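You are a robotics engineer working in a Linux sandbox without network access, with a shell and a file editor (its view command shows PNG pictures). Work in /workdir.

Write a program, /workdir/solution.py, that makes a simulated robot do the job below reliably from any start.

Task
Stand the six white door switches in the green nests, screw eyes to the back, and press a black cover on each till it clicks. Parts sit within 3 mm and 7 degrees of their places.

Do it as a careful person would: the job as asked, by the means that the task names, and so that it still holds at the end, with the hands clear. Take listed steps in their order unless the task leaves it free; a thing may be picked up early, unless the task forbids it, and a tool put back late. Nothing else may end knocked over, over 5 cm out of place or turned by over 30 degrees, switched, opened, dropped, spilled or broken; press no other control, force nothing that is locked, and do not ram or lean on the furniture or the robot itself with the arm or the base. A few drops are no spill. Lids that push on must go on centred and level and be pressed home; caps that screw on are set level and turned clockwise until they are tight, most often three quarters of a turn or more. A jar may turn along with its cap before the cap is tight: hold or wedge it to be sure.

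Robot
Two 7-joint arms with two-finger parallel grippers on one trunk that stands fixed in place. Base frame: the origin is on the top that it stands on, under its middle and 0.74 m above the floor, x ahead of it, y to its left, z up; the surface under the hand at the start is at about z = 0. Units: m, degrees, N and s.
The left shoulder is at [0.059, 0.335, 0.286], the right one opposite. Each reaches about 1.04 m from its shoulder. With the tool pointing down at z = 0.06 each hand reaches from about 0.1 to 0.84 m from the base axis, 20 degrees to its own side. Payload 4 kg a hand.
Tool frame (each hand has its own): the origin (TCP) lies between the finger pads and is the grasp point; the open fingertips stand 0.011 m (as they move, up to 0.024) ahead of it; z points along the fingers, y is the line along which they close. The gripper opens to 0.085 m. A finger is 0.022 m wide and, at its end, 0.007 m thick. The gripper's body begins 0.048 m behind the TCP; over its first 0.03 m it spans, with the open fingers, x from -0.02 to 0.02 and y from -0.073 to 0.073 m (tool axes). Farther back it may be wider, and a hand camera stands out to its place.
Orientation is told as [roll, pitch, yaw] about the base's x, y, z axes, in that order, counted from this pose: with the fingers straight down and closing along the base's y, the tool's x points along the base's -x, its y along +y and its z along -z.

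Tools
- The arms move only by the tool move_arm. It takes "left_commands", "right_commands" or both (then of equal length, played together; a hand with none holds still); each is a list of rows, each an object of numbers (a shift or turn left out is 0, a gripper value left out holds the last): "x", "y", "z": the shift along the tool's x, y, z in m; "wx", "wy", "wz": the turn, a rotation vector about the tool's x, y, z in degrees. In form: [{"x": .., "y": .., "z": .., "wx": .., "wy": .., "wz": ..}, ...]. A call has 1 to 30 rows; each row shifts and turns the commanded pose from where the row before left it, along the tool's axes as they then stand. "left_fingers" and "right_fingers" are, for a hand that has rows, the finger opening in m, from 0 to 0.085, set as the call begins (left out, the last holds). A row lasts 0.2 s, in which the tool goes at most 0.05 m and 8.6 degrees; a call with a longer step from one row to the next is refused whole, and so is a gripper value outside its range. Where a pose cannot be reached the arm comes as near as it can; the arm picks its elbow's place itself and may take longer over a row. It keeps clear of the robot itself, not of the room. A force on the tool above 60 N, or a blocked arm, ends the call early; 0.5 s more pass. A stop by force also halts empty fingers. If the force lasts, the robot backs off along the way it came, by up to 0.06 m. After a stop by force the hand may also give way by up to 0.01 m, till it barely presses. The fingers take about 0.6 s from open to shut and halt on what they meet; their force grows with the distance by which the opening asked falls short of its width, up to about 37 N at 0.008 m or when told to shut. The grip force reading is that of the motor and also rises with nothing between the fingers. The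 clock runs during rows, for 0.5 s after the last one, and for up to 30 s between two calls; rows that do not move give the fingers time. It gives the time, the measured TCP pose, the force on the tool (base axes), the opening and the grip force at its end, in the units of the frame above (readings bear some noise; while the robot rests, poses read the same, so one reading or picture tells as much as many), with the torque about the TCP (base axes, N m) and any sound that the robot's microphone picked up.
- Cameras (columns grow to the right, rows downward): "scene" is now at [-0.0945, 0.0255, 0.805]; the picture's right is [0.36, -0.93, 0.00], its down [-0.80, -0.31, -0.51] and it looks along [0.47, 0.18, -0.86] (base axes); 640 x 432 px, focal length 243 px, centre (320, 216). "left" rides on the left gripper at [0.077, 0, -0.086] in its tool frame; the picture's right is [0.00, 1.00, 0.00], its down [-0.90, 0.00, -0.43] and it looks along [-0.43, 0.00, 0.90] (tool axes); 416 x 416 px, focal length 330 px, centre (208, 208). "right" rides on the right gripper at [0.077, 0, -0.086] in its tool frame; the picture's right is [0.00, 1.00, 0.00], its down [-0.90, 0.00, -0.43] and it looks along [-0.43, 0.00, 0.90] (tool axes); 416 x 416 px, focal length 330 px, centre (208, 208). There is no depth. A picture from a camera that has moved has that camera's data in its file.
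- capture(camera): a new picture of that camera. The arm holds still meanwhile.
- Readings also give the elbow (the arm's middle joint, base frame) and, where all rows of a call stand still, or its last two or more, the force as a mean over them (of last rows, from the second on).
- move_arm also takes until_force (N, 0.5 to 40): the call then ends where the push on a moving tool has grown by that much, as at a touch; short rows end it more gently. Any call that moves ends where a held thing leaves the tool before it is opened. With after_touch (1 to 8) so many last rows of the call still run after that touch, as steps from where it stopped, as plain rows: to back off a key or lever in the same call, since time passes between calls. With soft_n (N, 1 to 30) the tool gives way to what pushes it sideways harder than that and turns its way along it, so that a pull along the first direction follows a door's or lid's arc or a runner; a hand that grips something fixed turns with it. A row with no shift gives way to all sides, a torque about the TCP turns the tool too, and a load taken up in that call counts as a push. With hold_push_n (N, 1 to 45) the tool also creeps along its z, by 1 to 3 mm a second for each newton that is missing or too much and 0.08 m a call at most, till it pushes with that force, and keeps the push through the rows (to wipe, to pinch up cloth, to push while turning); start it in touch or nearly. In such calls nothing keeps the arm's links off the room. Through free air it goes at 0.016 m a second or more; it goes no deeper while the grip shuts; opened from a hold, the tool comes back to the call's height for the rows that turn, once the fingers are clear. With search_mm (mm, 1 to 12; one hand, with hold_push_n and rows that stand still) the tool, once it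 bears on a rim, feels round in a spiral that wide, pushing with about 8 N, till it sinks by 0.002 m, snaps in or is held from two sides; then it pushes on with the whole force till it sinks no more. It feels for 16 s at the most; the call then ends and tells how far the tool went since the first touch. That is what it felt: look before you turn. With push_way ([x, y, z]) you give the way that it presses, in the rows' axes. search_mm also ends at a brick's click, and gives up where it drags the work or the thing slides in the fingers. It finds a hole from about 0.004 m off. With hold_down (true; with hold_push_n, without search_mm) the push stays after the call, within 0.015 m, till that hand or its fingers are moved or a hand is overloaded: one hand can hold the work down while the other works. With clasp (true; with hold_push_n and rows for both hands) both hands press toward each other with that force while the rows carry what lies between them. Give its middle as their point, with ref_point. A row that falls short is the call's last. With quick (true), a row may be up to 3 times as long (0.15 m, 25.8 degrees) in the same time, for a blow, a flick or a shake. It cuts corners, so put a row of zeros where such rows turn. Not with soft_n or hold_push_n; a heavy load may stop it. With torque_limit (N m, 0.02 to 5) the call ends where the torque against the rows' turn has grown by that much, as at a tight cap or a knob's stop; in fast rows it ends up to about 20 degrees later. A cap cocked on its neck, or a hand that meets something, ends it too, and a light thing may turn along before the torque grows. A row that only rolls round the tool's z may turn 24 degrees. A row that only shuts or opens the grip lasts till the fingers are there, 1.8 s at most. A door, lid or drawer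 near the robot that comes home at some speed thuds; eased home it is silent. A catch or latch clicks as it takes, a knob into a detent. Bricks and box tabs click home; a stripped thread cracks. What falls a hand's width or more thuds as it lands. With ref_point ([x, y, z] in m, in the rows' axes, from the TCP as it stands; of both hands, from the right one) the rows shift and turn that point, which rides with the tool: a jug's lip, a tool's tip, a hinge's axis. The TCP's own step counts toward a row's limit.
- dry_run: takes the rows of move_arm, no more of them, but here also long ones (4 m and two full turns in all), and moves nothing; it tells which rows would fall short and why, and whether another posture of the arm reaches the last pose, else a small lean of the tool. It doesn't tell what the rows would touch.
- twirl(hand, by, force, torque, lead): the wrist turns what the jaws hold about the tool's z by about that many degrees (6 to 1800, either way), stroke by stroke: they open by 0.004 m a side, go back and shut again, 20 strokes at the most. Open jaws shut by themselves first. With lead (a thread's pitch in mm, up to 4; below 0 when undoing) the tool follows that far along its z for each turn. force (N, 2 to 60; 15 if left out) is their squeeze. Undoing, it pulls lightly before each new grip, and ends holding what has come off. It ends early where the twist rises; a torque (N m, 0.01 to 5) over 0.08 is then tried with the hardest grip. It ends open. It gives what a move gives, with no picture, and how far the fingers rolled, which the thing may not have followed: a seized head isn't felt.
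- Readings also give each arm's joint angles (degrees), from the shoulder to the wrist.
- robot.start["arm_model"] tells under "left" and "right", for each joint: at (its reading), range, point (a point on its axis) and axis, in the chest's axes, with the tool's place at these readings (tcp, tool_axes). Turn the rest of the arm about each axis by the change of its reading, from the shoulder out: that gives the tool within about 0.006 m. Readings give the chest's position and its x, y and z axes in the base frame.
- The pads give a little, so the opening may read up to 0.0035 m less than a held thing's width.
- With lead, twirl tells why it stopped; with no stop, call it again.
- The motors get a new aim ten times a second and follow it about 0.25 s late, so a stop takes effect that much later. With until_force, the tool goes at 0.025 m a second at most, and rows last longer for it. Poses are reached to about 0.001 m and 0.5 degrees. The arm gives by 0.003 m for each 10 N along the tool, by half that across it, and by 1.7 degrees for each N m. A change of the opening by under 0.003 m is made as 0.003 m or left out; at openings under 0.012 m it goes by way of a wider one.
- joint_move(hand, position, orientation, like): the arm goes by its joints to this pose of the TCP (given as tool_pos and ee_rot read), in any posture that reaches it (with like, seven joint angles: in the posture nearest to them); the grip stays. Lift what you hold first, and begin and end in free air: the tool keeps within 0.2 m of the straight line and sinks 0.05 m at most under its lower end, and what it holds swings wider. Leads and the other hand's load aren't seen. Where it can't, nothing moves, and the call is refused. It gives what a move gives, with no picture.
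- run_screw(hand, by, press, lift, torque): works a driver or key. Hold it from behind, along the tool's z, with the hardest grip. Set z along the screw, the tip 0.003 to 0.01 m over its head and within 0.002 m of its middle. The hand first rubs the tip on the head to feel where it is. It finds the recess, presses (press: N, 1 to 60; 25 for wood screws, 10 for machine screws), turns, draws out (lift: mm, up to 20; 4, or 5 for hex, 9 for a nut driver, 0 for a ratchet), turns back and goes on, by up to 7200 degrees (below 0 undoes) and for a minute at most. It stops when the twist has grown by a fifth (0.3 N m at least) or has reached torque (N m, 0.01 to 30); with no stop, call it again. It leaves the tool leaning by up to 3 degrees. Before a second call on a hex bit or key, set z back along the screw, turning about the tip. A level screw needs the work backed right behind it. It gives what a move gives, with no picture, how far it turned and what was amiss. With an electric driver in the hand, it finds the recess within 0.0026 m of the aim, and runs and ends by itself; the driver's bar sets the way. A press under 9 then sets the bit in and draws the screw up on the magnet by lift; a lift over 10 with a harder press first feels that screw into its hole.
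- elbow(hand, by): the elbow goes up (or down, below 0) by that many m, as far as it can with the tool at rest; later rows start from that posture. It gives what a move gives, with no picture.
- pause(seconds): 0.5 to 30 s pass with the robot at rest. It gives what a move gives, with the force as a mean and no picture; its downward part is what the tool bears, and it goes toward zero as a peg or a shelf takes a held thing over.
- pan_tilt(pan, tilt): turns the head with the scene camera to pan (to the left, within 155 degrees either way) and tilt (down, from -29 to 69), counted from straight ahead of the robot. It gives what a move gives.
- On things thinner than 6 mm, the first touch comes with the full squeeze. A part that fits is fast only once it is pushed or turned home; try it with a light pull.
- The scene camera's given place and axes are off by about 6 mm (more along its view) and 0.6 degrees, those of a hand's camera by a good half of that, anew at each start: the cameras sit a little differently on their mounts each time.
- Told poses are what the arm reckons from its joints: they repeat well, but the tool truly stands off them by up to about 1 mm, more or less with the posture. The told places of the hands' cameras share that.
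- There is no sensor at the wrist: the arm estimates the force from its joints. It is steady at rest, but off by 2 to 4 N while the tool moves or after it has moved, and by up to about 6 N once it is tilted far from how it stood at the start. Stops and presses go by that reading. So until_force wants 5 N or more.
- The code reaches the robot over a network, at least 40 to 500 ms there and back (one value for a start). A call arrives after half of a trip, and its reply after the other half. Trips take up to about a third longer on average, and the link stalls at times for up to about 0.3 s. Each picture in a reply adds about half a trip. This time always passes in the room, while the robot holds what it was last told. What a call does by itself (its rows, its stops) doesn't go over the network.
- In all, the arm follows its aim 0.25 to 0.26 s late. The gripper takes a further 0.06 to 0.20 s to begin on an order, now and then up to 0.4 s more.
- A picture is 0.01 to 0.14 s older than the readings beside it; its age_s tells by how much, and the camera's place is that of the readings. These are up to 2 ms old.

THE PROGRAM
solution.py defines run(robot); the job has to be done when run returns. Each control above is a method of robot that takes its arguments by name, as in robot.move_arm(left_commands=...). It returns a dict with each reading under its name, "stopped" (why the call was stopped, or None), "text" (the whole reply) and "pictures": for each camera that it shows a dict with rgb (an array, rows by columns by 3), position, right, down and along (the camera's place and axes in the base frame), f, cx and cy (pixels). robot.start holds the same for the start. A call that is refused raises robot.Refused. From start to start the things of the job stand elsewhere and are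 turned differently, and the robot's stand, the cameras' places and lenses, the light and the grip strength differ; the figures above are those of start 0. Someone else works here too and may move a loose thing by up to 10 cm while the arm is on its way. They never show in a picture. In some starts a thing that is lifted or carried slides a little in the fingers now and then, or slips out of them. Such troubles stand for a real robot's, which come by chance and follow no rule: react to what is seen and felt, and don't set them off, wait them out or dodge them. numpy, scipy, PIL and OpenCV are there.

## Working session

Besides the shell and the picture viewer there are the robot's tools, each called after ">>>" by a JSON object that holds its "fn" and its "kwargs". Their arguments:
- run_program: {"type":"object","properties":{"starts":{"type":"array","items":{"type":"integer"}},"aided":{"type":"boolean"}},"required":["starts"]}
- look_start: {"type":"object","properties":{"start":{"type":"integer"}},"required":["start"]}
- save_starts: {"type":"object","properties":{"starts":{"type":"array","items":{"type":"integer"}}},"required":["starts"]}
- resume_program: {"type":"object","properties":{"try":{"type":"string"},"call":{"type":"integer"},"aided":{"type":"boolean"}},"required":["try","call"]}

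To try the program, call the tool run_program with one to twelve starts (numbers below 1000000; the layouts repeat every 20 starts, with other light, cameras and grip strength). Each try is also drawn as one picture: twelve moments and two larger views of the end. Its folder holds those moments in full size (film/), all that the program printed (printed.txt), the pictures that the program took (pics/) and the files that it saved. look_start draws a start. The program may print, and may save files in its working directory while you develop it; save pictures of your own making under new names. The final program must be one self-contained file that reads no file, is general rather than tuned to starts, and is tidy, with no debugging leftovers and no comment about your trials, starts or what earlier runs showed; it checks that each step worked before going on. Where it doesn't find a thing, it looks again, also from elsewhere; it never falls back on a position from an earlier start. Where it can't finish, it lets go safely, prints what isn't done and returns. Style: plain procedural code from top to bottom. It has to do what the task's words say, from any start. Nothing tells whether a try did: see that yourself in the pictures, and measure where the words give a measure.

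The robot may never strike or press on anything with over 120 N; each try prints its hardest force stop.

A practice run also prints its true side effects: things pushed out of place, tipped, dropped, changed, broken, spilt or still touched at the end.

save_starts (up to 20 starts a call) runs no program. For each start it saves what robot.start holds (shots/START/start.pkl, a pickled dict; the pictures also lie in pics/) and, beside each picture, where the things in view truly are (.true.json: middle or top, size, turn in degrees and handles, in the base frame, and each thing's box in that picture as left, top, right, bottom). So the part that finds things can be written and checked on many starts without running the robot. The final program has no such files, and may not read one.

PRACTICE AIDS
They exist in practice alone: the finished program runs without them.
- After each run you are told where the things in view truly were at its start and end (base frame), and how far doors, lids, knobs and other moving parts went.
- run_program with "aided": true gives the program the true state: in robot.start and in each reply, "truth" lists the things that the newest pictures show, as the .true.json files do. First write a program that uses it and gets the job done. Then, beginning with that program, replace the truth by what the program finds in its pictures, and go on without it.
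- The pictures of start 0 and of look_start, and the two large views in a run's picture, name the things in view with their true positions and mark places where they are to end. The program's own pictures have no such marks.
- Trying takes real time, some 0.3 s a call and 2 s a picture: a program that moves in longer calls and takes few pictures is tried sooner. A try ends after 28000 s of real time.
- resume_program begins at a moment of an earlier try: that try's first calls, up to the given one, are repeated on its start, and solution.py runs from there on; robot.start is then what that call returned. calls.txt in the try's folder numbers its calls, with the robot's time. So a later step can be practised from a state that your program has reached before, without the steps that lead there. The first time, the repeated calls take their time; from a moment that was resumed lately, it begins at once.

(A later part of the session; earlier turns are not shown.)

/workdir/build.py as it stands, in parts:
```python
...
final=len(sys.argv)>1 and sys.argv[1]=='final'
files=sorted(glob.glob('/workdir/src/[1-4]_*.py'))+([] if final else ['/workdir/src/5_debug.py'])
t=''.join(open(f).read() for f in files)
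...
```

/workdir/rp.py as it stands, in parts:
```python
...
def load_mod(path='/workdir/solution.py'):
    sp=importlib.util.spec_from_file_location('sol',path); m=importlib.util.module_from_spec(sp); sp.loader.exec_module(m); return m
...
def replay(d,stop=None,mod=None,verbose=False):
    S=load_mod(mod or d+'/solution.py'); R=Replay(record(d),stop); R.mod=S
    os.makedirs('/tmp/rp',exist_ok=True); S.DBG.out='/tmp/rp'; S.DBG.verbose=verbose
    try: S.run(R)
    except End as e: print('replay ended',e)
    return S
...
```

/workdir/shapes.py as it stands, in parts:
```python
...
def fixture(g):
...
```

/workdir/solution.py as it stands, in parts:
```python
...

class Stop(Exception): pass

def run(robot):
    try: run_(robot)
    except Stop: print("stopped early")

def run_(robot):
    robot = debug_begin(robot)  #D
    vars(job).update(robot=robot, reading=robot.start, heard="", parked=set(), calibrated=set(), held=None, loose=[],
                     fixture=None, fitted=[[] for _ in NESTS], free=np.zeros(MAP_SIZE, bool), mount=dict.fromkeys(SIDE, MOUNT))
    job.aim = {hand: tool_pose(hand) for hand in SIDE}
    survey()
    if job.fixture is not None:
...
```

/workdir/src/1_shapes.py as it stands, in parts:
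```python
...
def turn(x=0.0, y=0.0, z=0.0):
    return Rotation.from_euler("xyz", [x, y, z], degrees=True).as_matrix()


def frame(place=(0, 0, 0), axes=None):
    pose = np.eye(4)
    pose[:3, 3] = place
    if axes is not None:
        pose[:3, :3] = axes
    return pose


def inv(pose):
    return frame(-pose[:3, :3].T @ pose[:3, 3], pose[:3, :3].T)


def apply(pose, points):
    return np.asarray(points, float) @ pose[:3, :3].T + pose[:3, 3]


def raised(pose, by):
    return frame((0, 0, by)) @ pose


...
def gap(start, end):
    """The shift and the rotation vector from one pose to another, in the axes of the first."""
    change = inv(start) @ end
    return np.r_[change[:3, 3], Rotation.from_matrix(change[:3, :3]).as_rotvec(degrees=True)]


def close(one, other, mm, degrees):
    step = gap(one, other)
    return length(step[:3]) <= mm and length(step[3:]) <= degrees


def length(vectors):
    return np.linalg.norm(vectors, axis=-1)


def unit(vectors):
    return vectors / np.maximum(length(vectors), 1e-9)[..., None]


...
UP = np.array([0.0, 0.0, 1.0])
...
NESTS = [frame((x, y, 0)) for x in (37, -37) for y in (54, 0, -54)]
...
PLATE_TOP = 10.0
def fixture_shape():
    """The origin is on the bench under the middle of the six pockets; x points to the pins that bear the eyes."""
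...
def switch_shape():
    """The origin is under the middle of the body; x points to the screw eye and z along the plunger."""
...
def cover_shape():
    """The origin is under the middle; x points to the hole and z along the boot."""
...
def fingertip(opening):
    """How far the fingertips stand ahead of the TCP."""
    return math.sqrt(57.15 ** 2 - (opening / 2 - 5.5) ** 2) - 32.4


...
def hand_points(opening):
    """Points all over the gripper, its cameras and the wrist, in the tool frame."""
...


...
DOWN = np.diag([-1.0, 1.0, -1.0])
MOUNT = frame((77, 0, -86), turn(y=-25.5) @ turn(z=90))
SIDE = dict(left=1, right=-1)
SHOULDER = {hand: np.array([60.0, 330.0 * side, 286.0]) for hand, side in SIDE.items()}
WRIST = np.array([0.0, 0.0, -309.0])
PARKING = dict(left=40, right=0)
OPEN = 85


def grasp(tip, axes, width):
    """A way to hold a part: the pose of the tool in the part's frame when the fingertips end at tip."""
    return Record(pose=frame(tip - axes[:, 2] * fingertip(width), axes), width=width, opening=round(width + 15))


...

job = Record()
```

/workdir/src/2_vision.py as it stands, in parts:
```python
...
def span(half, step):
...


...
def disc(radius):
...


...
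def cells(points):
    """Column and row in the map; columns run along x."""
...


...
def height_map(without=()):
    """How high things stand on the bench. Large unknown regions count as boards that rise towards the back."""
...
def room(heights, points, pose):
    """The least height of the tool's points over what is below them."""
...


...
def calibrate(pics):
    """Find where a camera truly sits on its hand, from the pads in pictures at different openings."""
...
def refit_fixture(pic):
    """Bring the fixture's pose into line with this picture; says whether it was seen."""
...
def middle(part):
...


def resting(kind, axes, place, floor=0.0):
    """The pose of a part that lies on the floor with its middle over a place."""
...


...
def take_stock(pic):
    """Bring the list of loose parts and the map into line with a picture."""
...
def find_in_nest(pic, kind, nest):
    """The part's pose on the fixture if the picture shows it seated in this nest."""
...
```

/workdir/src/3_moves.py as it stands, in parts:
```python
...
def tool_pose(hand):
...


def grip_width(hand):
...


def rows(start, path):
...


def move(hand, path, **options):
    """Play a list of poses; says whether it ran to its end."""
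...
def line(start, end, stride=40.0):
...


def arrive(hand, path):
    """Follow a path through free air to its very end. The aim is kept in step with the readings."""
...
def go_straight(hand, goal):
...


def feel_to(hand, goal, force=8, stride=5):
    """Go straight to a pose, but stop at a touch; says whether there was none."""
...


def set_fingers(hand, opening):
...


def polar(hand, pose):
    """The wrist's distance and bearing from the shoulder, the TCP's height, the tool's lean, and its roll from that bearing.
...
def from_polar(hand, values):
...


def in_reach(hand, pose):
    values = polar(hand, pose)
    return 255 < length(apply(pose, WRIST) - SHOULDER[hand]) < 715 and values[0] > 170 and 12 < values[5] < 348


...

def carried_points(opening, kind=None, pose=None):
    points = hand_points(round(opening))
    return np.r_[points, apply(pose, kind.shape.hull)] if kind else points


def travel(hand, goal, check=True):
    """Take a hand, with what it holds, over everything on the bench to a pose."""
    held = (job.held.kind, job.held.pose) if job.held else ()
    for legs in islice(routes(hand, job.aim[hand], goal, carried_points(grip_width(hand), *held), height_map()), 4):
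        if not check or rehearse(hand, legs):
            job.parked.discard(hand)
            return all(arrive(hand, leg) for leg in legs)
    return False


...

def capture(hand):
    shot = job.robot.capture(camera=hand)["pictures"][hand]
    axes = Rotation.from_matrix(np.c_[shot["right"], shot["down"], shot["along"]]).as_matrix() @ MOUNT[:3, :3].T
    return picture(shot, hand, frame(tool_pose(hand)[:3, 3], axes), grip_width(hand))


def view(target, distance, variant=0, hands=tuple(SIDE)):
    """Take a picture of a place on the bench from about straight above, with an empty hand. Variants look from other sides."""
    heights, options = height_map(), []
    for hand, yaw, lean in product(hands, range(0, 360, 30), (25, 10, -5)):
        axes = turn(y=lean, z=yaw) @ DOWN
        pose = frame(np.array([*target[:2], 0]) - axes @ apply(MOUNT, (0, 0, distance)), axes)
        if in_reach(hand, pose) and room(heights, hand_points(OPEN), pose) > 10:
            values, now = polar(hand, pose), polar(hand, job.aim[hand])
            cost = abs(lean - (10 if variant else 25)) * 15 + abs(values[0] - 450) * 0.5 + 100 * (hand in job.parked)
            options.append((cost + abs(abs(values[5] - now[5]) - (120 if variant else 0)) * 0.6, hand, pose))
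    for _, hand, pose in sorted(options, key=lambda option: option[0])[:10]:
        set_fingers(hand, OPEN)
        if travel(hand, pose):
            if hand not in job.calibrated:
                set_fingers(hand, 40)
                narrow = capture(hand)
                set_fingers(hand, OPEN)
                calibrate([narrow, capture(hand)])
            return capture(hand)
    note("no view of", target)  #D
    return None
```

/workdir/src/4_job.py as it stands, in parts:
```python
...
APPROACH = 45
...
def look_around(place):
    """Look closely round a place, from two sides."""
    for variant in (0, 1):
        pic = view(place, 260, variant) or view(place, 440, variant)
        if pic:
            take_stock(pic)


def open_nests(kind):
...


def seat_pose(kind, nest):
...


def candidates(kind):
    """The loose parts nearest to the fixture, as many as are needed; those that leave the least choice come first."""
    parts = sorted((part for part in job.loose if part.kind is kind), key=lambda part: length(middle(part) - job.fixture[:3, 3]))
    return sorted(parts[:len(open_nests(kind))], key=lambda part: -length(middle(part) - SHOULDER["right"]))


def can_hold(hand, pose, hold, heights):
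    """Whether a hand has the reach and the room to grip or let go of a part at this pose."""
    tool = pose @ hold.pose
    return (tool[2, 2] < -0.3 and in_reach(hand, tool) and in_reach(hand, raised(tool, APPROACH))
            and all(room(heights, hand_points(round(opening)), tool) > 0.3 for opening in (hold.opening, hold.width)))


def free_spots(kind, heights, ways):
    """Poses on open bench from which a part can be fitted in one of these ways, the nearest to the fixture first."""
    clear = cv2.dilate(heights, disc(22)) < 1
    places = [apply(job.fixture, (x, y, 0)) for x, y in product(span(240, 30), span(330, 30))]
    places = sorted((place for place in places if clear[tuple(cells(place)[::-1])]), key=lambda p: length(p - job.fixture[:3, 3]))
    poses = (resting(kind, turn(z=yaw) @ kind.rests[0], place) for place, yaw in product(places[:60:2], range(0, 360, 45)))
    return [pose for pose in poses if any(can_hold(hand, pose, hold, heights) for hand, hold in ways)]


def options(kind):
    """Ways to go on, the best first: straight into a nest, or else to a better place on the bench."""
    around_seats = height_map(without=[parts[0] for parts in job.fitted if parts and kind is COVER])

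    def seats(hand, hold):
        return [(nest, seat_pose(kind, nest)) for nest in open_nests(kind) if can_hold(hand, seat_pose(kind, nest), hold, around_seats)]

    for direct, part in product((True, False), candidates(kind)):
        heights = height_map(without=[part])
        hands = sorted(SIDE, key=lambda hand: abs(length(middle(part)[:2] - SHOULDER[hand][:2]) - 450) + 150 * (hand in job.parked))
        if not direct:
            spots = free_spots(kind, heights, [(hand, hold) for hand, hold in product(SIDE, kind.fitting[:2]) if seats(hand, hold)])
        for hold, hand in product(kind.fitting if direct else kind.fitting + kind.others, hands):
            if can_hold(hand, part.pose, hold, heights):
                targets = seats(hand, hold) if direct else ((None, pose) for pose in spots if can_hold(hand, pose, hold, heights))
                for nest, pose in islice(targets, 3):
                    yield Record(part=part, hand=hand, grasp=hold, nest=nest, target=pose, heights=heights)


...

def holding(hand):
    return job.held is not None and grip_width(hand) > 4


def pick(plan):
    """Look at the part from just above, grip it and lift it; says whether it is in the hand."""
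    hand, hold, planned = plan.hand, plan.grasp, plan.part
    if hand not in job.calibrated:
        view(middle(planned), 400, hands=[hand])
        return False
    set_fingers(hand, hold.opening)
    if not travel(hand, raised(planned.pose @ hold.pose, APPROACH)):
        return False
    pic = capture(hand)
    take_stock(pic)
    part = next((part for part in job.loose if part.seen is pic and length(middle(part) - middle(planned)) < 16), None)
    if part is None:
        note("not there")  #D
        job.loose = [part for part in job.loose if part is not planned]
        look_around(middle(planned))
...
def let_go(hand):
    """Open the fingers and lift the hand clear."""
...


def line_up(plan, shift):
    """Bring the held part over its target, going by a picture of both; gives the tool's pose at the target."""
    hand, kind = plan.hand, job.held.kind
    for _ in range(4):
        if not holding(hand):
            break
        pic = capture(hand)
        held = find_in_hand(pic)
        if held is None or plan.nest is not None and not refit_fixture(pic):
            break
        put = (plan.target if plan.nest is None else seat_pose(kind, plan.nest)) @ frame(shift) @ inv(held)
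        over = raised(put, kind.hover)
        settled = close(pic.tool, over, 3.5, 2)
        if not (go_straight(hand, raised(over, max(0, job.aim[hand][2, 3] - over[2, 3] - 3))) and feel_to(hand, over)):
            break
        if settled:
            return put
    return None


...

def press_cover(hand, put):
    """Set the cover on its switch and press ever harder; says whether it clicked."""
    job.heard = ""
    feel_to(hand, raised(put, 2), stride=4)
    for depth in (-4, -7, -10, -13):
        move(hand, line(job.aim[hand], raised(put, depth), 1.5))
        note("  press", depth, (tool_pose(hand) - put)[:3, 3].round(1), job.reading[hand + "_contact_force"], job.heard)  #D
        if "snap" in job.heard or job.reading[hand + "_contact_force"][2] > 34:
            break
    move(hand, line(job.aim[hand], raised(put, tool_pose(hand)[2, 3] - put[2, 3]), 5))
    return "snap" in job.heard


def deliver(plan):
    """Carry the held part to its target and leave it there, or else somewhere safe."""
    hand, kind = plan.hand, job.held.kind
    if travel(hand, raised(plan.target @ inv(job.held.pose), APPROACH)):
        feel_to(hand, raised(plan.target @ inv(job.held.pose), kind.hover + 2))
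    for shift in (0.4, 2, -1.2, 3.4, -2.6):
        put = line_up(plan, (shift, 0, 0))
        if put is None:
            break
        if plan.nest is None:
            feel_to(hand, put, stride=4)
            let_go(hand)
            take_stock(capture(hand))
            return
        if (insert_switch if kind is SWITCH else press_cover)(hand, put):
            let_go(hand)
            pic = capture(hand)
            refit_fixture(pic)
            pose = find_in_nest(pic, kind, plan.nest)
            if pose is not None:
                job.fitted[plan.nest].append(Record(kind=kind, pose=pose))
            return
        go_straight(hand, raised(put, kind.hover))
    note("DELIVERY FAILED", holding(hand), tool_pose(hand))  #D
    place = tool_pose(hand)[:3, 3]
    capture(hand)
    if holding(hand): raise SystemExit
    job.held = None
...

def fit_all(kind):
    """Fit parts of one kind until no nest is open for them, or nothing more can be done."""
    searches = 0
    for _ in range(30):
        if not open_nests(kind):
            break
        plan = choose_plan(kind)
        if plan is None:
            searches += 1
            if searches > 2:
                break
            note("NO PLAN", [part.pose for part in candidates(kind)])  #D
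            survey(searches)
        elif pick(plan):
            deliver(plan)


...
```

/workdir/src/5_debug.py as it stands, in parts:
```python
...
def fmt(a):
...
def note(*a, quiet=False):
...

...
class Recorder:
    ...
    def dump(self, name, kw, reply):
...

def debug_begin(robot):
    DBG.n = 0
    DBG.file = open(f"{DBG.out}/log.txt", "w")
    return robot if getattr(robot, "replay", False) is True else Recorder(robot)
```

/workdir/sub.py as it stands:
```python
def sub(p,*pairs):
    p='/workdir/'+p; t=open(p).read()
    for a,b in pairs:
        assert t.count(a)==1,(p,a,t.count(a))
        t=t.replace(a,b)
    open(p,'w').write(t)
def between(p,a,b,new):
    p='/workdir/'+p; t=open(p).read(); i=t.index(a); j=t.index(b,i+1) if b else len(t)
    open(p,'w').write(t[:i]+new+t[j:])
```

```bash
cd /workdir; cp -r src src_008; python3 - <<'E'
from sub import *
between('src/1_shapes.py','def grasp(tip','job = Record()','''def grasp(tip, axes, width, play):
    """A way to hold a part: the pose of the tool in the part's frame when the fingertips end at tip."""
    return Record(pose=frame(tip - axes[:, 2] * fingertip(width), axes), width=width, opening=round(width + play))


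def fitting_grasps(leans, tip_x, tip_z, width):
    """Grasps that close along a part's y, with the wrist leaning along its x and the camera on either side."""
    return [grasp(np.array([tip_x(lean), 0, tip_z + 11 * abs(math.sin(math.radians(lean)))]),
                  turn(y=lean) @ DOWN @ turn(z=flip), width, play) for play, flip, lean in product(PLAYS, (0, 180), leans)]


FIXTURE = fixture_shape()

# seat: the pose in its nest; hover: the height over it at which the part is still free to move sideways;
# rests: how it can lie on the bench, the usual way first; releases: tilts from which it settles in the usual way;
# fitting: grasps to fit it with; pinches: middle, axis and width of the pairs of faces by which it can be shifted.
SWITCH = Record(name="switch", shape=switch_shape(), middle=np.array([2.0, 0, 17]), seat=frame((0.4, 0, PLATE_TOP)), hover=21,
                rests=[turn(y=43), turn(y=-94), turn(x=95), turn(x=-95), turn(y=160)],
                releases=[turn(y=43), turn(y=5), turn(y=65)],
                fitting=fitting_grasps((-15, -24, -33, -43, -5), lambda lean: 0.5, 17.8, 17.6),
                pinches=[((0.5, 0, 25), 1, 17.6), ((14, 0, 25), 1, 17.6), ((8.7, 0, 25), 0, 43.8)])
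COVER = Record(name="cover", shape=cover_shape(), middle=np.array([-2.0, 0, 6]), seat=frame((9.2, 0, 33)), hover=19,
               rests=[turn(), turn(y=162), turn(x=100), turn(x=-100)],
               releases=[turn(), turn(x=25), turn(x=-25), turn(y=58), turn(y=-58)],
               fitting=fitting_grasps((0, -10, 10), lambda lean: -3 - 0.15 * lean, 1.4, 22.4),
               pinches=[((-3, 0, 4), 1, 22.4), ((0, 0, 4), 0, 49.5), ((-14, 0, 4), 1, 22.4), ((8, 0, 4), 1, 22.4)])

''')
sub('src/1_shapes.py',('OPEN = 85\n','OPEN = 85\nPLAYS = (15, 7)\n'))
between('src/3_moves.py','def in_reach','def carried_points','''def stretch(hand, pose):
    return length(apply(pose, WRIST) - SHOULDER[hand])


def in_reach(hand, pose):
    values = polar(hand, pose)
    return 255 < stretch(hand, pose) < 715 and values[0] > 170 and 12 < values[5] < 348


def sweep(hand, start, end, timing):
    """Poses between two sets of polar values. Timing gives for each value the part of the way over which it changes."""
    def pose_at(share):
        return from_polar(hand, start + (end - start) * [np.interp(share, part, (0, 1)) for part in timing])

    shares = np.linspace(0, 1, 21)
    poses = [pose_at(share) for share in shares]
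    steps = np.array([gap(a, b) for a, b in zip(poses, poses[1:])])
    effort = np.r_[0, np.cumsum(np.maximum(length(steps[:, :3]) / 36, length(steps[:, 3:]) / 7) + 1e-6)]
    return [pose_at(share) for share in np.interp(np.linspace(0, effort[-1], math.ceil(effort[-1]) + 1), effort, shares)]


def routes(hand, start, goal, points, heights):
    """Clear ways to a pose, the lowest and plainest first: each goes up, across and down."""
    first, last = polar(hand, start), polar(hand, goal)
    if start is job.aim[hand]:
        joints = job.reading[hand + "_joint angles"]
        first[5] += 360 * round((180 - SIDE[hand] * (joints[4] + joints[6]) - first[5]) / 360)
    farthest = max(730, stretch(hand, start) + 1)
    even, early, late = (0, 1), (0, 0.5), (0.5, 1)
    levels = [0] + [level for level in (100, 120, 145, 180, 240, 330) if level > min(start[2, 3], goal[2, 3])]
    for level, (out, around), turning in product(levels, ((even, even), (early, late), (late, early)), (even, early, late)):
        first[2], last[2] = max(start[2, 3], level), max(goal[2, 3], level)
        across = sweep(hand, first, last, (out, around, out, turning, turning, turning))
        if (all(stretch(hand, pose) < farthest for pose in across)
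                and all(room(heights, points, pose) > 10 for a, b in zip(across, across[1:]) for pose in line(a, b, 15))):
            legs = [(start, across[0]), None, (across[-1], goal)]
            yield [line(*leg) if leg else across[1:] for leg in legs if not (leg and close(*leg, 0.01, 0.01))]


def rehearse(hand, legs):
    """Ask the robot whether it can follow these legs."""
    stride = math.ceil(sum(map(len, legs)) / (30 - len(legs)))
    path = [pose for leg in legs for pose in leg[::-stride][::-1]]
    answer = job.robot.dry_run(**{hand + "_commands": rows(job.aim[hand], path)})
    if hand + " hand would fall short" in answer: note("    dry run", hand, len(path), str(answer[hand + " hand would fall short"])[:200])  #D
    return hand + " hand would fall short" not in answer


''')
between('src/3_moves.py','def travel','def capture','''def travel(hand, goal):
    """Take a hand, with what it holds, over everything on the bench to a pose."""
    held = (job.held.kind, job.held.pose) if job.held else ()
    for legs in islice(routes(hand, job.aim[hand], goal, carried_points(grip_width(hand), *held), height_map()), 6):
        if rehearse(hand, legs):
            job.parked.discard(hand)
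            return all(arrive(hand, leg) for leg in legs)
    return False


def park(hand):
    """Hold an arm up at its own side. There is a wall on the right, so that arm points straight ahead."""
    for distance, z, roll in product((380, 300), (340, 200), (180, polar(hand, job.aim[hand])[5])):
        if hand not in job.parked and travel(hand, from_polar(hand, (distance, PARKING[hand], z, 0, 0, roll))):
            job.parked.add(hand)
    if hand not in job.parked: note("park failed", hand)  #D


def make_way_for(hand):
    park("left" if hand == "right" else "right")


''')
sub('src/3_moves.py',('''        set_fingers(hand, OPEN)
        if travel(hand, pose):
            if hand''','''        make_way_for(hand)
        if travel(hand, pose):
            set_fingers(hand, OPEN)
            if hand'''))
sub('src/3_moves.py',('''            set_fingers(hand, OPEN)
            if hand not in job.calibrated:
                set_fingers(hand, 40)
                narrow = capture(hand)
                set_fingers(hand, OPEN)
                calibrate([narrow, capture(hand)])
            return capture(hand)
''','''            if hand not in job.calibrated:
                set_fingers(hand, 40)
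                narrow = capture(hand)
                set_fingers(hand, OPEN)
                calibrate([narrow, capture(hand)])
            set_fingers(hand, OPEN)
            return capture(hand)
'''))
between('src/4_job.py','def candidates','def holding','''def candidates(kind):
    """The loose parts nearest to the fixture, as many as are needed; the farthest to the left come first."""
    parts = sorted((part for part in job.loose if part.kind is kind), key=lambda part: length(middle(part) - job.fixture[:3, 3]))
    return sorted(parts[:len(open_nests(kind))], key=lambda part: -length(middle(part) - SHOULDER["right"]))


def hands_for(part):
    return sorted(SIDE, key=lambda hand: abs(length(middle(part)[:2] - SHOULDER[hand][:2]) - 450) + 150 * (hand in job.parked))


def can_hold(hand, pose, hold, heights):
    """Whether a hand has the reach and the room to grip or let go of a part at this pose."""
    tool = pose @ hold.pose
    return (tool[2, 2] < -0.5 and in_reach(hand, tool) and in_reach(hand, raised(tool, APPROACH))
            and all(room(heights, hand_points(round(opening)), tool) > 0.3 for opening in (hold.opening, hold.width)))


def can_take(hand, part, hold, heights):
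    """Like can_hold, and the camera has to look down on the part."""
    return (part.pose @ hold.pose @ MOUNT)[2, 2] < -0.64 and can_hold(hand, part.pose, hold, heights)


def nests_for(kind, hand, hold, heights):
    return [nest for nest in open_nests(kind) if can_hold(hand, seat_pose(kind, nest), hold, heights)]


def fitting_plans(part, heights, around_nests):
    """Ways to take a part straight into a nest."""
    for hold, hand in product(part.kind.fitting, hands_for(part)):
        if can_take(hand, part, hold, heights):
            for nest in nests_for(part.kind, hand, hold, around_nests)[:3]:
                yield Record(part=part, hand=hand, grasp=hold, nest=nest, target=seat_pose(part.kind, nest))


def shifting_grasps(part):
    """Grasps of a part as it lies, the most upright first, with the fingertips clear of what it lies on."""
    floor = apply(part.pose, part.kind.shape.hull)[:, 2].min()
    for lean, play, (centre, axis, width), slide, side in product((0, 15, -15, 30, -30, 42, -42, 50, -50, 58, -58), PLAYS,
                                                                  part.kind.pinches, (0, 7, -7), (1, -1)):
        across, centre = side * part.pose[:3, axis], apply(part.pose, centre)
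        level = unit(np.cross(across, -UP))
        axes = np.c_[level, across, np.cross(level, across)] @ turn(y=lean)
        tip = centre + axes @ (slide, 0, 5)
        tip[2] = max(tip[2], floor + 1.4 + 11 * abs(axes[2, 0]) + (width + play + 14) / 2 * abs(across[2]))
        aside, _, depth = (tip - centre) @ axes
        if abs(across[2]) < 0.2 and abs(aside) < 10 and depth > 1.5:
            yield grasp(apply(inv(part.pose), tip), part.pose[:3, :3].T @ axes, width, play)


def free_spots(part, heights, around_nests):
    """Places on open bench, each with a turn, from which a part can be fitted; the nearest to the fixture first."""
    kind, clear = part.kind, cv2.dilate(heights, disc(22)) < 1
    ways = [(hand, hold) for hand, hold in product(SIDE, kind.fitting[:2]) if nests_for(kind, hand, hold, around_nests)]
    places = [apply(job.fixture, (x, y, 0)) for x, y in sorted(product(span(240, 30), span(330, 30)), key=length)]
    places = [place for place in places if clear[tuple(cells(place)[::-1])] and length(place - middle(part)) > 40]
    return [(place, yaw) for place, yaw in product(places[:80:2], range(0, 360, 45))
            if any(can_hold(hand, resting(kind, turn(z=yaw) @ kind.rests[0], place), hold, heights) for hand, hold in ways)]


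def shifting_plans(part, heights, around_nests):
    """Ways to lay a part down where, and the way up, that it can be fitted from."""
    spots, grasps = free_spots(part, heights, around_nests), list(shifting_grasps(part))
    for release, hold, hand in product(part.kind.releases, grasps, hands_for(part)):
        if (release @ hold.pose[:3, :3])[2, 2] < -0.6 and can_take(hand, part, hold, heights):
            poses = (raised(resting(part.kind, turn(z=yaw) @ release, place), 2) for place, yaw in spots)
            for pose in islice((pose for pose in poses if can_hold(hand, pose, hold, heights)), 0, 12, 4):
                yield Record(part=part, hand=hand, grasp=hold, nest=None, target=pose)


def choose_plan(kind):
    """The first plan for which the whole way is clear and in reach: into a nest if possible, else to a better place."""
    around_nests = height_map(without=[parts[0] for parts in job.fitted if parts and kind is COVER])
    for plans, part in product((fitting_plans, shifting_plans), candidates(kind)):
        heights = height_map(without=[part])
        for plan in islice(plans(part, heights, around_nests), 30):
            hand, hold = plan.hand, plan.grasp
            take, put = part.pose @ hold.pose, plan.target @ hold.pose
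            over = raised(take, APPROACH)
            fetch = next(routes(hand, job.aim[hand], over, carried_points(hold.opening), heights), None)
            load = carried_points(hold.width, kind, inv(hold.pose))
            bring = fetch and next(routes(hand, over, raised(put, APPROACH), load, heights), None)
            if bring:
                make_way_for(hand)
                if rehearse(hand, fetch + [[take], [over]] + bring + [[put]]):
                    note("PLAN", kind.name, hand, "nest", plan.nest, "part", part.pose, "tool", take, "to", put, hold.width, hold.opening)  #D
                    return plan
    return None


''')
between('src/4_job.py','def press_cover','def fit_all','''def press_cover(hand, put):
    """Set the cover on its switch and press ever harder; says whether it clicked."""
    job.heard = ""
    feel_to(hand, raised(put, 2), stride=4)
    start = job.aim[hand]
    for depth in range(6, 28, 3):
        pressed = move(hand, line(job.aim[hand], raised(start, -depth), 1.5))
        note("  press", depth, (tool_pose(hand) - put)[:3, 3].round(1), job.reading[hand + "_contact_force"], job.heard)  #D
        too_high = tool_pose(hand)[2, 3] - put[2, 3] > 5
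        if not pressed or too_high or "snap" in job.heard or job.reading[hand + "_contact_force"][2] > 34:
            break
    move(hand, line(job.aim[hand], raised(start, tool_pose(hand)[2, 3] - start[2, 3]), 5))
    return "snap" in job.heard


def fit(plan):
    """Bring the held part into its nest. After a miss it tries a little ahead and behind; says whether the part is home."""
    hand, kind = plan.hand, job.held.kind
    put = plan.target @ inv(job.held.pose)
    if not travel(hand, raised(put, APPROACH)):
        return False
    feel_to(hand, raised(put, kind.hover + 2))
    for shift in (0, 1.5, -1.5, 3, -3):
        put = line_up(plan, (shift, 0, 0))
        if put is None:
            break
        if (insert_switch if kind is SWITCH else press_cover)(hand, put):
            return True
        go_straight(hand, raised(put, kind.hover))
    go_straight(hand, raised(job.aim[hand], APPROACH - kind.hover))
    return False


def lay_down(hand, pose):
    """Lower the held part onto the bench at this pose and let go; says whether it got there."""
    put = pose @ inv(job.held.pose)
    if not (holding(hand) and travel(hand, raised(put, APPROACH))):
        return False
    feel_to(hand, raised(put, -2), stride=4)
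    let_go(hand)
    return True


def deliver(plan):
    """Carry the held part to its target, or else back to where it lay, and see where it has ended."""
    hand, kind = plan.hand, job.held.kind
    if plan.nest is not None and fit(plan):
        let_go(hand)
        pic = capture(hand)
        refit_fixture(pic)
        pose = find_in_nest(pic, kind, plan.nest)
        if pose is not None:
            job.fitted[plan.nest].append(Record(kind=kind, pose=pose))
            return
        note("NOT SEATED")  #D
        raise Stop  #D
    for pose in [plan.target] * (plan.nest is None) + [plan.part.pose]:
        if lay_down(hand, pose):
            if pose is plan.part.pose: note("DELIVERY FAILED")  #D
            look_around(apply(pose, kind.middle))
            return
    note("LOST", holding(hand), tool_pose(hand))  #D
    place = tool_pose(hand)[:3, 3]
    capture(hand)
    job.held = None
    go_straight(hand, raised(job.aim[hand], APPROACH))
    look_around(place)


''')
sub('src/4_job.py',('''        if held is None or plan.nest is not None and not refit_fixture(pic):
            break
        put = (plan.target if plan.nest is None else seat_pose(kind, plan.nest)) @ frame(shift) @ inv(held)
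''','''        if held is None or not refit_fixture(pic):
            break
        put = seat_pose(kind, plan.nest) @ frame(shift) @ inv(held)
'''),('''    set_fingers(hand, hold.opening)
    if not travel(hand, raised(planned.pose @ hold.pose, APPROACH)):''','''    set_fingers(hand, hold.opening)
    if not travel(hand, raised(planned.pose @ hold.pose, APPROACH)):'''),
('''    """Look closely round a place, from two sides."""
    for variant in (0, 1):
        pic = view(place, 260, variant) or view(place, 440, variant)
        if pic:
            take_stock(pic)
''','''    """Look round a place, from farther off and from other sides, until all parts are accounted for."""
    for variant, distance in ((0, 280), (1, 440), (1, 280)):
        pic = view(place, distance, variant)
        if pic:
            take_stock(pic)
            if all(sum(part.kind is kind for part in sum(job.fitted, job.loose)) >= len(NESTS) for kind in (SWITCH, COVER)):
                break
'''))
sub('src/5_debug.py',('def debug_begin','''class Stop(Exception): pass


_run = run


def run(robot):
    try: _run(robot)
    except Stop: print("stopped early")


def debug_begin'''))
E
python3 build.py; cat t_plan.py; cat t_stock.py
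```

```text
1236 lines
from rp import *
import time
d=sys.argv[1]; O=replay(d,int(sys.argv[2])); S=load_mod(); S.DBG.verbose=True
def conv(p): p.kind=getattr(S,p.kind.name.upper()); return p
vars(S.job).update(vars(O.job)); [conv(p) for p in S.job.loose+sum(S.job.fitted,[])]
t=time.time(); seen=set()
for o in S.options(S.COVER):
    k=(id(o.part),o.nest is None)
    if k not in seen: seen.add(k); print(round(time.time()-t,1),o.hand,o.nest,S.fmt(o.part.pose),S.fmt(o.part.pose@o.grasp.pose),S.fmt(o.target))
print(time.time()-t)
from rp import *
import time
S=load_mod(); d=sys.argv[1]; S.DBG.verbose=True; S.DBG.out='/tmp/rp'; os.makedirs('/tmp/rp',exist_ok=True)
P=pics(S,d,[int(a) for a in sys.argv[2:]])
fx=[l for l in open(d+'/log.txt') if ' fixture ' in l][0]; v=[float(a) for a in re.findall(r'-?\d+\.\d+',fx.split('<')[1])]
S.job.fixture=S.frame(v[:3],S.turn(*v[3:])); S.job.fitted=[[]]; S.job.free=np.zeros(S.MAP_SIZE,bool)
for n,p in P.items():
    S.DBG.n=n; S.job.loose=[]; t=time.time(); S.take_stock(p); print(round(time.time()-t,1),'s')
H=S.height_map(); cv2.imwrite('v/h.png',cv2.applyColorMap(np.clip(np.sqrt(H)*13,0,255).astype(np.uint8),cv2.COLORMAP_JET).T.T.transpose(1,0,2)[::-1,::-1])
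```

```bash
cd /workdir; cat > t_state.py <<'E'
from rp import *
import copy
d=sys.argv[1]; O=replay(d,int(sys.argv[2]))
j=dict(vars(O.job)); j.pop('robot')
def plain(p): return dict(kind=p.kind.name,pose=p.pose,score=getattr(p,'score',1))
j['loose']=[plain(p) for p in j['loose']]; j['fitted']=[[plain(p) for p in f] for f in j['fitted']]; j['held']=None
pickle.dump(j,open('/tmp/state_%s_%s.pkl'%(d.split('/')[-1],sys.argv[2]),'wb'))
E
cat > t_plan.py <<'E'
from rp import *
import time
from itertools import islice
def load_state(S,f):
    j=pickle.load(open(f,'rb')); vars(S.job).update(j)
    conv=lambda p:S.Record(kind=getattr(S,p['kind'].upper()),pose=p['pose'],score=p['score'],seen=None)
    S.job.loose=[conv(p) for p in j['loose']]; S.job.fitted=[[conv(p) for p in f] for f in j['fitted']]
if __name__=='__main__':
  for f in sys.argv[1:]:
    S=load_mod(); load_state(S,f); kind=S.COVER; print(f)
    an=S.height_map(without=[p[0] for p in S.job.fitted if p])
    for part in S.candidates(kind):
        h=S.height_map(without=[part])
        for pl in (S.fitting_plans,S.shifting_plans):
            t=time.time(); r=list(islice(pl(part,h,an),30))
            print(' ',S.fmt(part.pose),pl.__name__,len(r),round(time.time()-t,1),*([r[0].hand,r[0].grasp.width,r[0].grasp.opening,S.fmt(part.pose@r[0].grasp.pose),S.fmt(r[0].target)] if r else []))
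E
(for a in "7 270" "9 266" "11 269"; do set -- $a; python3 t_state.py runs/008_start$1 $2; done &
for a in "13 278" "14 241" "15 261"; do set -- $a; python3 t_state.py runs/008_start$1 $2; done; wait) ; python3 t_plan.py /tmp/state_008*
```

```text
replay ended 271 capture
replay ended 279 capture
replay ended 267 capture
replay ended 242 capture
replay ended 270 capture
replay ended 262 capture
/tmp/state_008_start11_269.pkl
  <214.0 106.0 -0.2|0.0 0.1 110.9> fitting_plans 0 0.1
  <214.0 106.0 -0.2|0.0 0.1 110.9> shifting_plans 30 0.6 right 49.5 64 <214.0 106.0 22.6|-179.9 0.0 -159.1> <198.3 160.3 2.0|0.0 0.0 0.0>
/tmp/state_008_start13_278.pkl
  <408.1 224.0 0.6|-0.4 0.2 101.6> fitting_plans 0 0.1
  <408.1 224.0 0.6|-0.4 0.2 101.6> shifting_plans 30 0.5 right 49.5 64 <408.1 224.1 23.4|-179.8 0.0 -168.4> <198.3 129.6 2.0|0.0 0.0 0.0>
/tmp/state_008_start14_241.pkl
  <417.8 180.8 0.0|0.0 -0.1 -64.9> fitting_plans 0 0.1
  <417.8 180.8 0.0|0.0 -0.1 -64.9> shifting_plans 30 0.6 right 49.5 64 <417.7 180.8 22.8|-179.9 0.0 -154.9> <198.4 79.8 2.0|0.0 0.0 0.0>
  <423.9 108.4 -0.1|-0.1 -0.4 -91.5> fitting_plans 0 0.0
  <423.9 108.4 -0.1|-0.1 -0.4 -91.5> shifting_plans 30 0.5 right 49.5 64 <423.9 108.6 22.8|-179.6 -0.0 178.5> <198.4 79.8 2.0|0.0 0.0 0.0>
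/tmp/state_008_start15_261.pkl
  <427.8 98.9 0.1|-0.1 -0.3 -87.3> fitting_plans 24 0.1 right 22.4 29 <427.7 102.1 26.0|-179.9 0.3 92.7> <287.9 129.9 32.5|-0.2 0.1 -0.2>
  <427.8 98.9 0.1|-0.1 -0.3 -87.3> shifting_plans 30 0.5 right 49.5 64 <427.8 99.1 23.0|-179.7 0.0 -177.3> <197.7 130.0 2.0|0.0 0.0 0.0>
/tmp/state_008_start7_270.pkl
  <173.1 173.9 0.6|0.1 -0.2 -109.2> fitting_plans 0 0.1
  <173.1 173.9 0.6|0.1 -0.2 -109.2> shifting_plans 30 0.6 right 49.5 64 <173.1 174.0 23.5|179.8 0.0 -19.2> <148.8 80.2 2.0|0.0 0.0 0.0>
/tmp/state_008_start9_266.pkl
  <217.0 11.0 0.1|0.5 0.3 67.4> fitting_plans 0 0.1
  <217.0 11.0 0.1|0.5 0.3 67.4> shifting_plans 30 0.6 right 49.5 64 <210.6 13.7 22.9|-179.7 0.0 157.4> <198.2 80.7 2.0|0.0 0.0 0.0>
```

>>> {"fn": "run_program", "kwargs": {"starts": [27,28,29,31,33,34,35,16,17,18,19,21]}}

```text
start 27: the program ran to its end; ended at 465 s after 316 calls; force stops 0; side effects: none; picture: runs/009_start27/film.png
truly, at the start (base frame, m): white door switch middle [0.192, -0.061, 0.008], turned 13.0 degrees; white door switch middle [0.192, -0.126, 0.008], turned 1.0 degrees; white door switch middle [0.272, -0.063, 0.008], turned -20.0 degrees; white door switch middle [0.272, -0.126, 0.008], turned -4.0 degrees; white door switch middle [0.352, -0.063, 0.008], turned -20.0 degrees; white door switch middle [0.352, -0.126, 0.008], turned 7.0 degrees; black switch cover middle [0.28, 0.205, 0.008], turned 105.0 degrees; black switch cover middle [0.173, 0.174, 0.008], turned -109.0 degrees; black switch cover middle [-0.001, 0.218, 0.008], turned 144.0 degrees; black switch cover middle [0.13, 0.091, 0.008], turned -106.0 degrees; black switch cover middle [0.293, 0.326, 0.008], turned 122.0 degrees; black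 switch cover middle [0.109, 0.188, 0.008], turned 177.0 degrees; fifth switch plunger middle [0.355, -0.064, 0.031], slid to 0.0 (shut 0.0, open 0.008); sixth switch plunger middle [0.356, -0.125, 0.031], slid to 0.0 (shut 0.0, open 0.008); leaflet middle [0.541, 0.142, 0.133], turned -78.0 degrees; yellow slider middle [0.338, -0.29, 0.008], turned -100.0 degrees
truly, at the end (base frame, m): white door switch middle [0.239, 0.08, 0.024], turned 0.0 degrees; white door switch middle [0.313, 0.026, 0.024], turned 0.0 degrees; white door switch middle [0.239, 0.025, 0.024], turned 0.0 degrees; white door switch middle [0.313, 0.135, 0.024], turned 0.0 degrees; white door switch middle [0.313, 0.079, 0.024], turned -2.0 degrees; black switch cover middle [0.313, 0.079, 0.041], turned -2.0 degrees; black switch cover middle [0.239, 0.026, 0.041], turned 0.0 degrees; black switch cover middle [0.313, 0.026, 0.041], turned 0.0 degrees; black switch cover middle [0.239, 0.08, 0.041], turned 0.0 degrees; black switch cover middle [0.313, 0.135, 0.041], turned 0.0 degrees; black switch cover middle [0.239, 0.134, 0.041], turned 1.0 degrees; leaflet middle [0.487, -0.43, 0.133], turned -90.0 degrees; leaflet middle [0.416, 0.71, 0.133], turned -90.0 degrees; yellow slider middle [0.338, -0.29, 0.008], turned -100.0 degrees; white terminal base middle [0.283, -0.315, 0.014], turned -82.0 degrees; steel spring middle [0.283, -0.255, 0.007], turned -90.0 degrees
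truly, parts that move: fifth switch plunger slides from 0 (shut) to 8 (open) mm: 0 at the start, 0 to 0 on the way, 0 at the end; sixth switch plunger slides from 0 (shut) to 8 (open) mm: 0 at the start, 0 to 0 on the way, 0 at the end; fifth cover tip slides from 0 (shut) to 4 (open) mm: 0 at the start, 0 to 0 on the way, 0 at the end; first cover tip slides from 0 (shut) to 4 (open) mm: 0 at the start, 0 to 0 on the way, 0 at the end; second cover tip slides from 0 (shut) to 4 (open) mm: 0 at the start, 0 to 0 on the way, 0 at the end; fourth cover tip slides from 0 (shut) to 4 (open) mm: 0 at the start, 0 to 0 on the way, 0 at the end; sixth cover tip slides from 0 (shut) to 4 (open) mm: 0 at the start, 0 to 0 on the way, 0 at the end; first switch plunger slides from 0 (shut) to 8 (open) mm: 0 at the start, 0 to 0 on the way, 0 at the end
6 of 6 switches stand in their nests, and 6 of 6 covers are pressed on.

start 28: the program ran to its end; ended at 1513 s after 964 calls; force stops 0; side effects: none; picture: runs/009_start28/film.png
truly, at the start (base frame, m): white door switch middle [0.242, 0.089, 0.008], turned 13.0 degrees; white door switch middle [0.242, 0.024, 0.008], turned 1.0 degrees; white door switch middle [0.322, 0.087, 0.008], turned -20.0 degrees; white door switch middle [0.322, 0.024, 0.008], turned -4.0 degrees; white door switch middle [0.402, 0.087, 0.008], turned -20.0 degrees; white door switch middle [0.402, 0.024, 0.008], turned 7.0 degrees; black switch cover middle [0.163, 0.272, 0.008], turned -24.0 degrees; black switch cover middle [0.484, 0.474, 0.008], turned -146.0 degrees; black switch cover middle [0.207, 0.216, 0.008], turned 9.0 degrees; black switch cover middle [0.378, 0.388, 0.008], turned -88.0 degrees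; sixth switch plunger middle [0.406, 0.025, 0.031], slid to 0.0 (shut 0.0, open 0.008); fifth switch plunger middle [0.405, 0.086, 0.031], slid to 0.0 (shut 0.0, open 0.008); fourth switch plunger middle [0.326, 0.024, 0.031], slid to 0.0 (shut 0.0, open 0.008); third switch plunger middle [0.325, 0.086, 0.031], slid to 0.0 (shut 0.0, open 0.008); leaflet middle [0.551, 0.157, 0.133], turned -89.0 degrees; steel spring middle [0.333, -0.105, 0.007], turned -90.0 degrees
truly, at the end (base frame, m): white door switch middle [0.288, 0.284, 0.024], turned 0.0 degrees; white door switch middle [0.289, 0.176, 0.024], turned 0.0 degrees; white door switch middle [0.363, 0.23, 0.024], turned 0.0 degrees; white door switch middle [0.289, 0.23, 0.024], turned 0.0 degrees; black switch cover middle [0.363, 0.285, 0.041], turned 0.0 degrees; black switch cover middle [0.363, 0.23, 0.041], turned 0.0 degrees; black switch cover middle [0.288, 0.284, 0.041], turned 0.0 degrees; black switch cover middle [0.209, 0.135, 0.008], turned 1.0 degrees; black switch cover middle [0.363, 0.175, 0.041], turned -1.0 degrees; leaflet middle [0.537, -0.28, 0.133], turned -90.0 degrees; white terminal base middle [0.333, -0.165, 0.014], turned -82.0 degrees; black plunger middle [0.263, -0.183, 0.035], turned -90.0 degrees; yellow slider middle [0.388, -0.14, 0.008], turned -100.0 degrees; leaflet middle [0.466, 0.86, 0.133], turned -90.0 degrees; brass contact middle [0.263, -0.141, 0.02], turned -90.0 degrees; steel spring middle [0.333, -0.105, 0.007], turned -90.0 degrees
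truly, parts that move: sixth switch plunger slides from 0 (shut) to 8 (open) mm: 0 at the start, 0 to 0 on the way, 0 at the end; fifth switch plunger slides from 0 (shut) to 8 (open) mm: 0 at the start, 0 to 0 on the way, 0 at the end; fourth switch plunger slides from 0 (shut) to 8 (open) mm: 0 at the start, 0 to 2.6 on the way, 0 at the end; third switch plunger slides from 0 (shut) to 8 (open) mm: 0 at the start, 0 to 0 on the way, 0 at the end; sixth cover tip slides from 0 (shut) to 4 (open) mm: 0 at the start, 0 to 0 on the way, 0 at the end; second cover tip slides from 0 (shut) to 4 (open) mm: 0 at the start, 0 to 0 on the way, 0 at the end; fifth cover tip slides from 0 (shut) to 4 (open) mm: 0 at the start, 0 to 0 on the way, 0 at the end; third cover tip slides from 0 (shut) to 4 (open) mm: 0 at the start, 0 to 0 on the way, 0 at the end
6 of 6 switches stand in their nests, and 4 of 6 covers are pressed on.

start 29: the program ran to its end; ended at 425 s after 330 calls; force stops 0; side effects: none; picture: runs/009_start29/film.png
truly, at the start (base frame, m): white door switch middle [0.242, -0.061, 0.008], turned 13.0 degrees; white door switch middle [0.242, -0.126, 0.008], turned 1.0 degrees; white door switch middle [0.322, -0.063, 0.008], turned -20.0 degrees; white door switch middle [0.322, -0.126, 0.008], turned -4.0 degrees; white door switch middle [0.402, -0.063, 0.008], turned -20.0 degrees; white door switch middle [0.402, -0.126, 0.008], turned 7.0 degrees; black switch cover middle [0.217, 0.011, 0.008], turned 68.0 degrees; black switch cover middle [0.297, 0.261, 0.008], turned 0.0 degrees; black switch cover middle [0.137, 0.029, 0.008], turned 120.0 degrees; black switch cover middle [0.166, 0.158, 0.008], turned -64.0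 degrees; black switch cover middle [0.126, 0.253, 0.008], turned -43.0 degrees; black switch cover middle [0.212, 0.09, 0.008], turned 175.0 degrees; leaflet middle [0.565, 0.036, 0.133], turned -86.0 degrees; sixth switch plunger middle [0.406, -0.125, 0.031], slid to 0.0 (shut 0.0, open 0.008); fourth switch plunger middle [0.326, -0.126, 0.031], slid to 0.0 (shut 0.0, open 0.008); fifth switch plunger middle [0.405, -0.064, 0.031], slid to 0.0 (shut 0.0, open 0.008)
truly, at the end (base frame, m): white door switch middle [0.289, 0.026, 0.024], turned 0.0 degrees; white door switch middle [0.289, 0.135, 0.024], turned 0.0 degrees; white door switch middle [0.363, 0.027, 0.024], turned 0.0 degrees; white door switch middle [0.288, 0.08, 0.024], turned 0.0 degrees; white door switch middle [0.362, 0.135, 0.024], turned 0.0 degrees; white door switch middle [0.363, 0.081, 0.024], turned 0.0 degrees; black switch cover middle [0.289, 0.026, 0.041], turned 0.0 degrees; black switch cover middle [0.362, 0.134, 0.041], turned 0.0 degrees; black switch cover middle [0.288, 0.08, 0.041], turned 0.0 degrees; black switch cover middle [0.363, 0.027, 0.041], turned 0.0 degrees; black switch cover middle [0.363, 0.081, 0.041], turned 0.0 degrees; black switch cover middle [0.289, 0.135, 0.041], turned 0.0 degrees; leaflet middle [0.537, -0.43, 0.133], turned -90.0 degrees; leaflet middle [0.466, 0.71, 0.133], turned -90.0 degrees; yellow slider middle [0.388, -0.29, 0.008], turned -100.0 degrees; white terminal base middle [0.333, -0.315, 0.014], turned -82.0 degrees
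truly, parts that move: sixth switch plunger slides from 0 (shut) to 8 (open) mm: 0 at the start, 0 to 0 on the way, 0 at the end; fourth switch plunger slides from 0 (shut) to 8 (open) mm: 0 at the start, 0 to 0 on the way, 0 at the end; fifth switch plunger slides from 0 (shut) to 8 (open) mm: 0 at the start, 0 to 0 on the way, 0 at the end; fourth cover tip slides from 0 (shut) to 4 (open) mm: 0 at the start, 0 to 0 on the way, 0 at the end; sixth cover tip slides from 0 (shut) to 4 (open) mm: 0 at the start, 0 to 0 on the way, 0 at the end; fifth cover tip slides from 0 (shut) to 4 (open) mm: 0 at the start, 0 to 0 on the way, 0 at the end; first switch plunger slides from 0 (shut) to 8 (open) mm: 0 at the start, 0 to 0 on the way, 0 at the end; first cover tip slides from 0 (shut) to 4 (open) mm: 0 at the start, 0 to 0 on the way, 0 at the end
6 of 6 switches stand in their nests, and 6 of 6 covers are pressed on.

start 31: the program ran to its end; ended at 600 s after 395 calls; force stops 0; side effects: none; picture: runs/009_start31/film.png
truly, at the start (base frame, m): white door switch middle [0.242, -0.011, 0.008], turned 13.0 degrees; white door switch middle [0.242, -0.076, 0.008], turned 1.0 degrees; white door switch middle [0.322, -0.013, 0.008], turned -20.0 degrees; white door switch middle [0.322, -0.076, 0.008], turned -4.0 degrees; white door switch middle [0.402, -0.013, 0.008], turned -20.0 degrees; white door switch middle [0.402, -0.076, 0.008], turned 7.0 degrees; black switch cover middle [0.38, 0.391, 0.008], turned -171.0 degrees; black switch cover middle [0.366, 0.278, 0.008], turned -1.0 degrees; black switch cover middle [0.536, 0.383, 0.008], turned -130.0 degrees; black switch cover middle [0.276, 0.283, 0.008], turned 171.0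 degrees; black switch cover middle [0.288, 0.396, 0.008], turned 157.0 degrees; black switch cover middle [0.215, 0.106, 0.008], turned 111.0 degrees; fifth switch plunger middle [0.405, -0.014, 0.031], slid to 0.0 (shut 0.0, open 0.008); third switch plunger middle [0.325, -0.014, 0.031], slid to 0.0 (shut 0.0, open 0.008); sixth switch plunger middle [0.406, -0.075, 0.031], slid to 0.0 (shut 0.0, open 0.008); fourth switch plunger middle [0.326, -0.076, 0.031], slid to 0.0 (shut 0.0, open 0.008)
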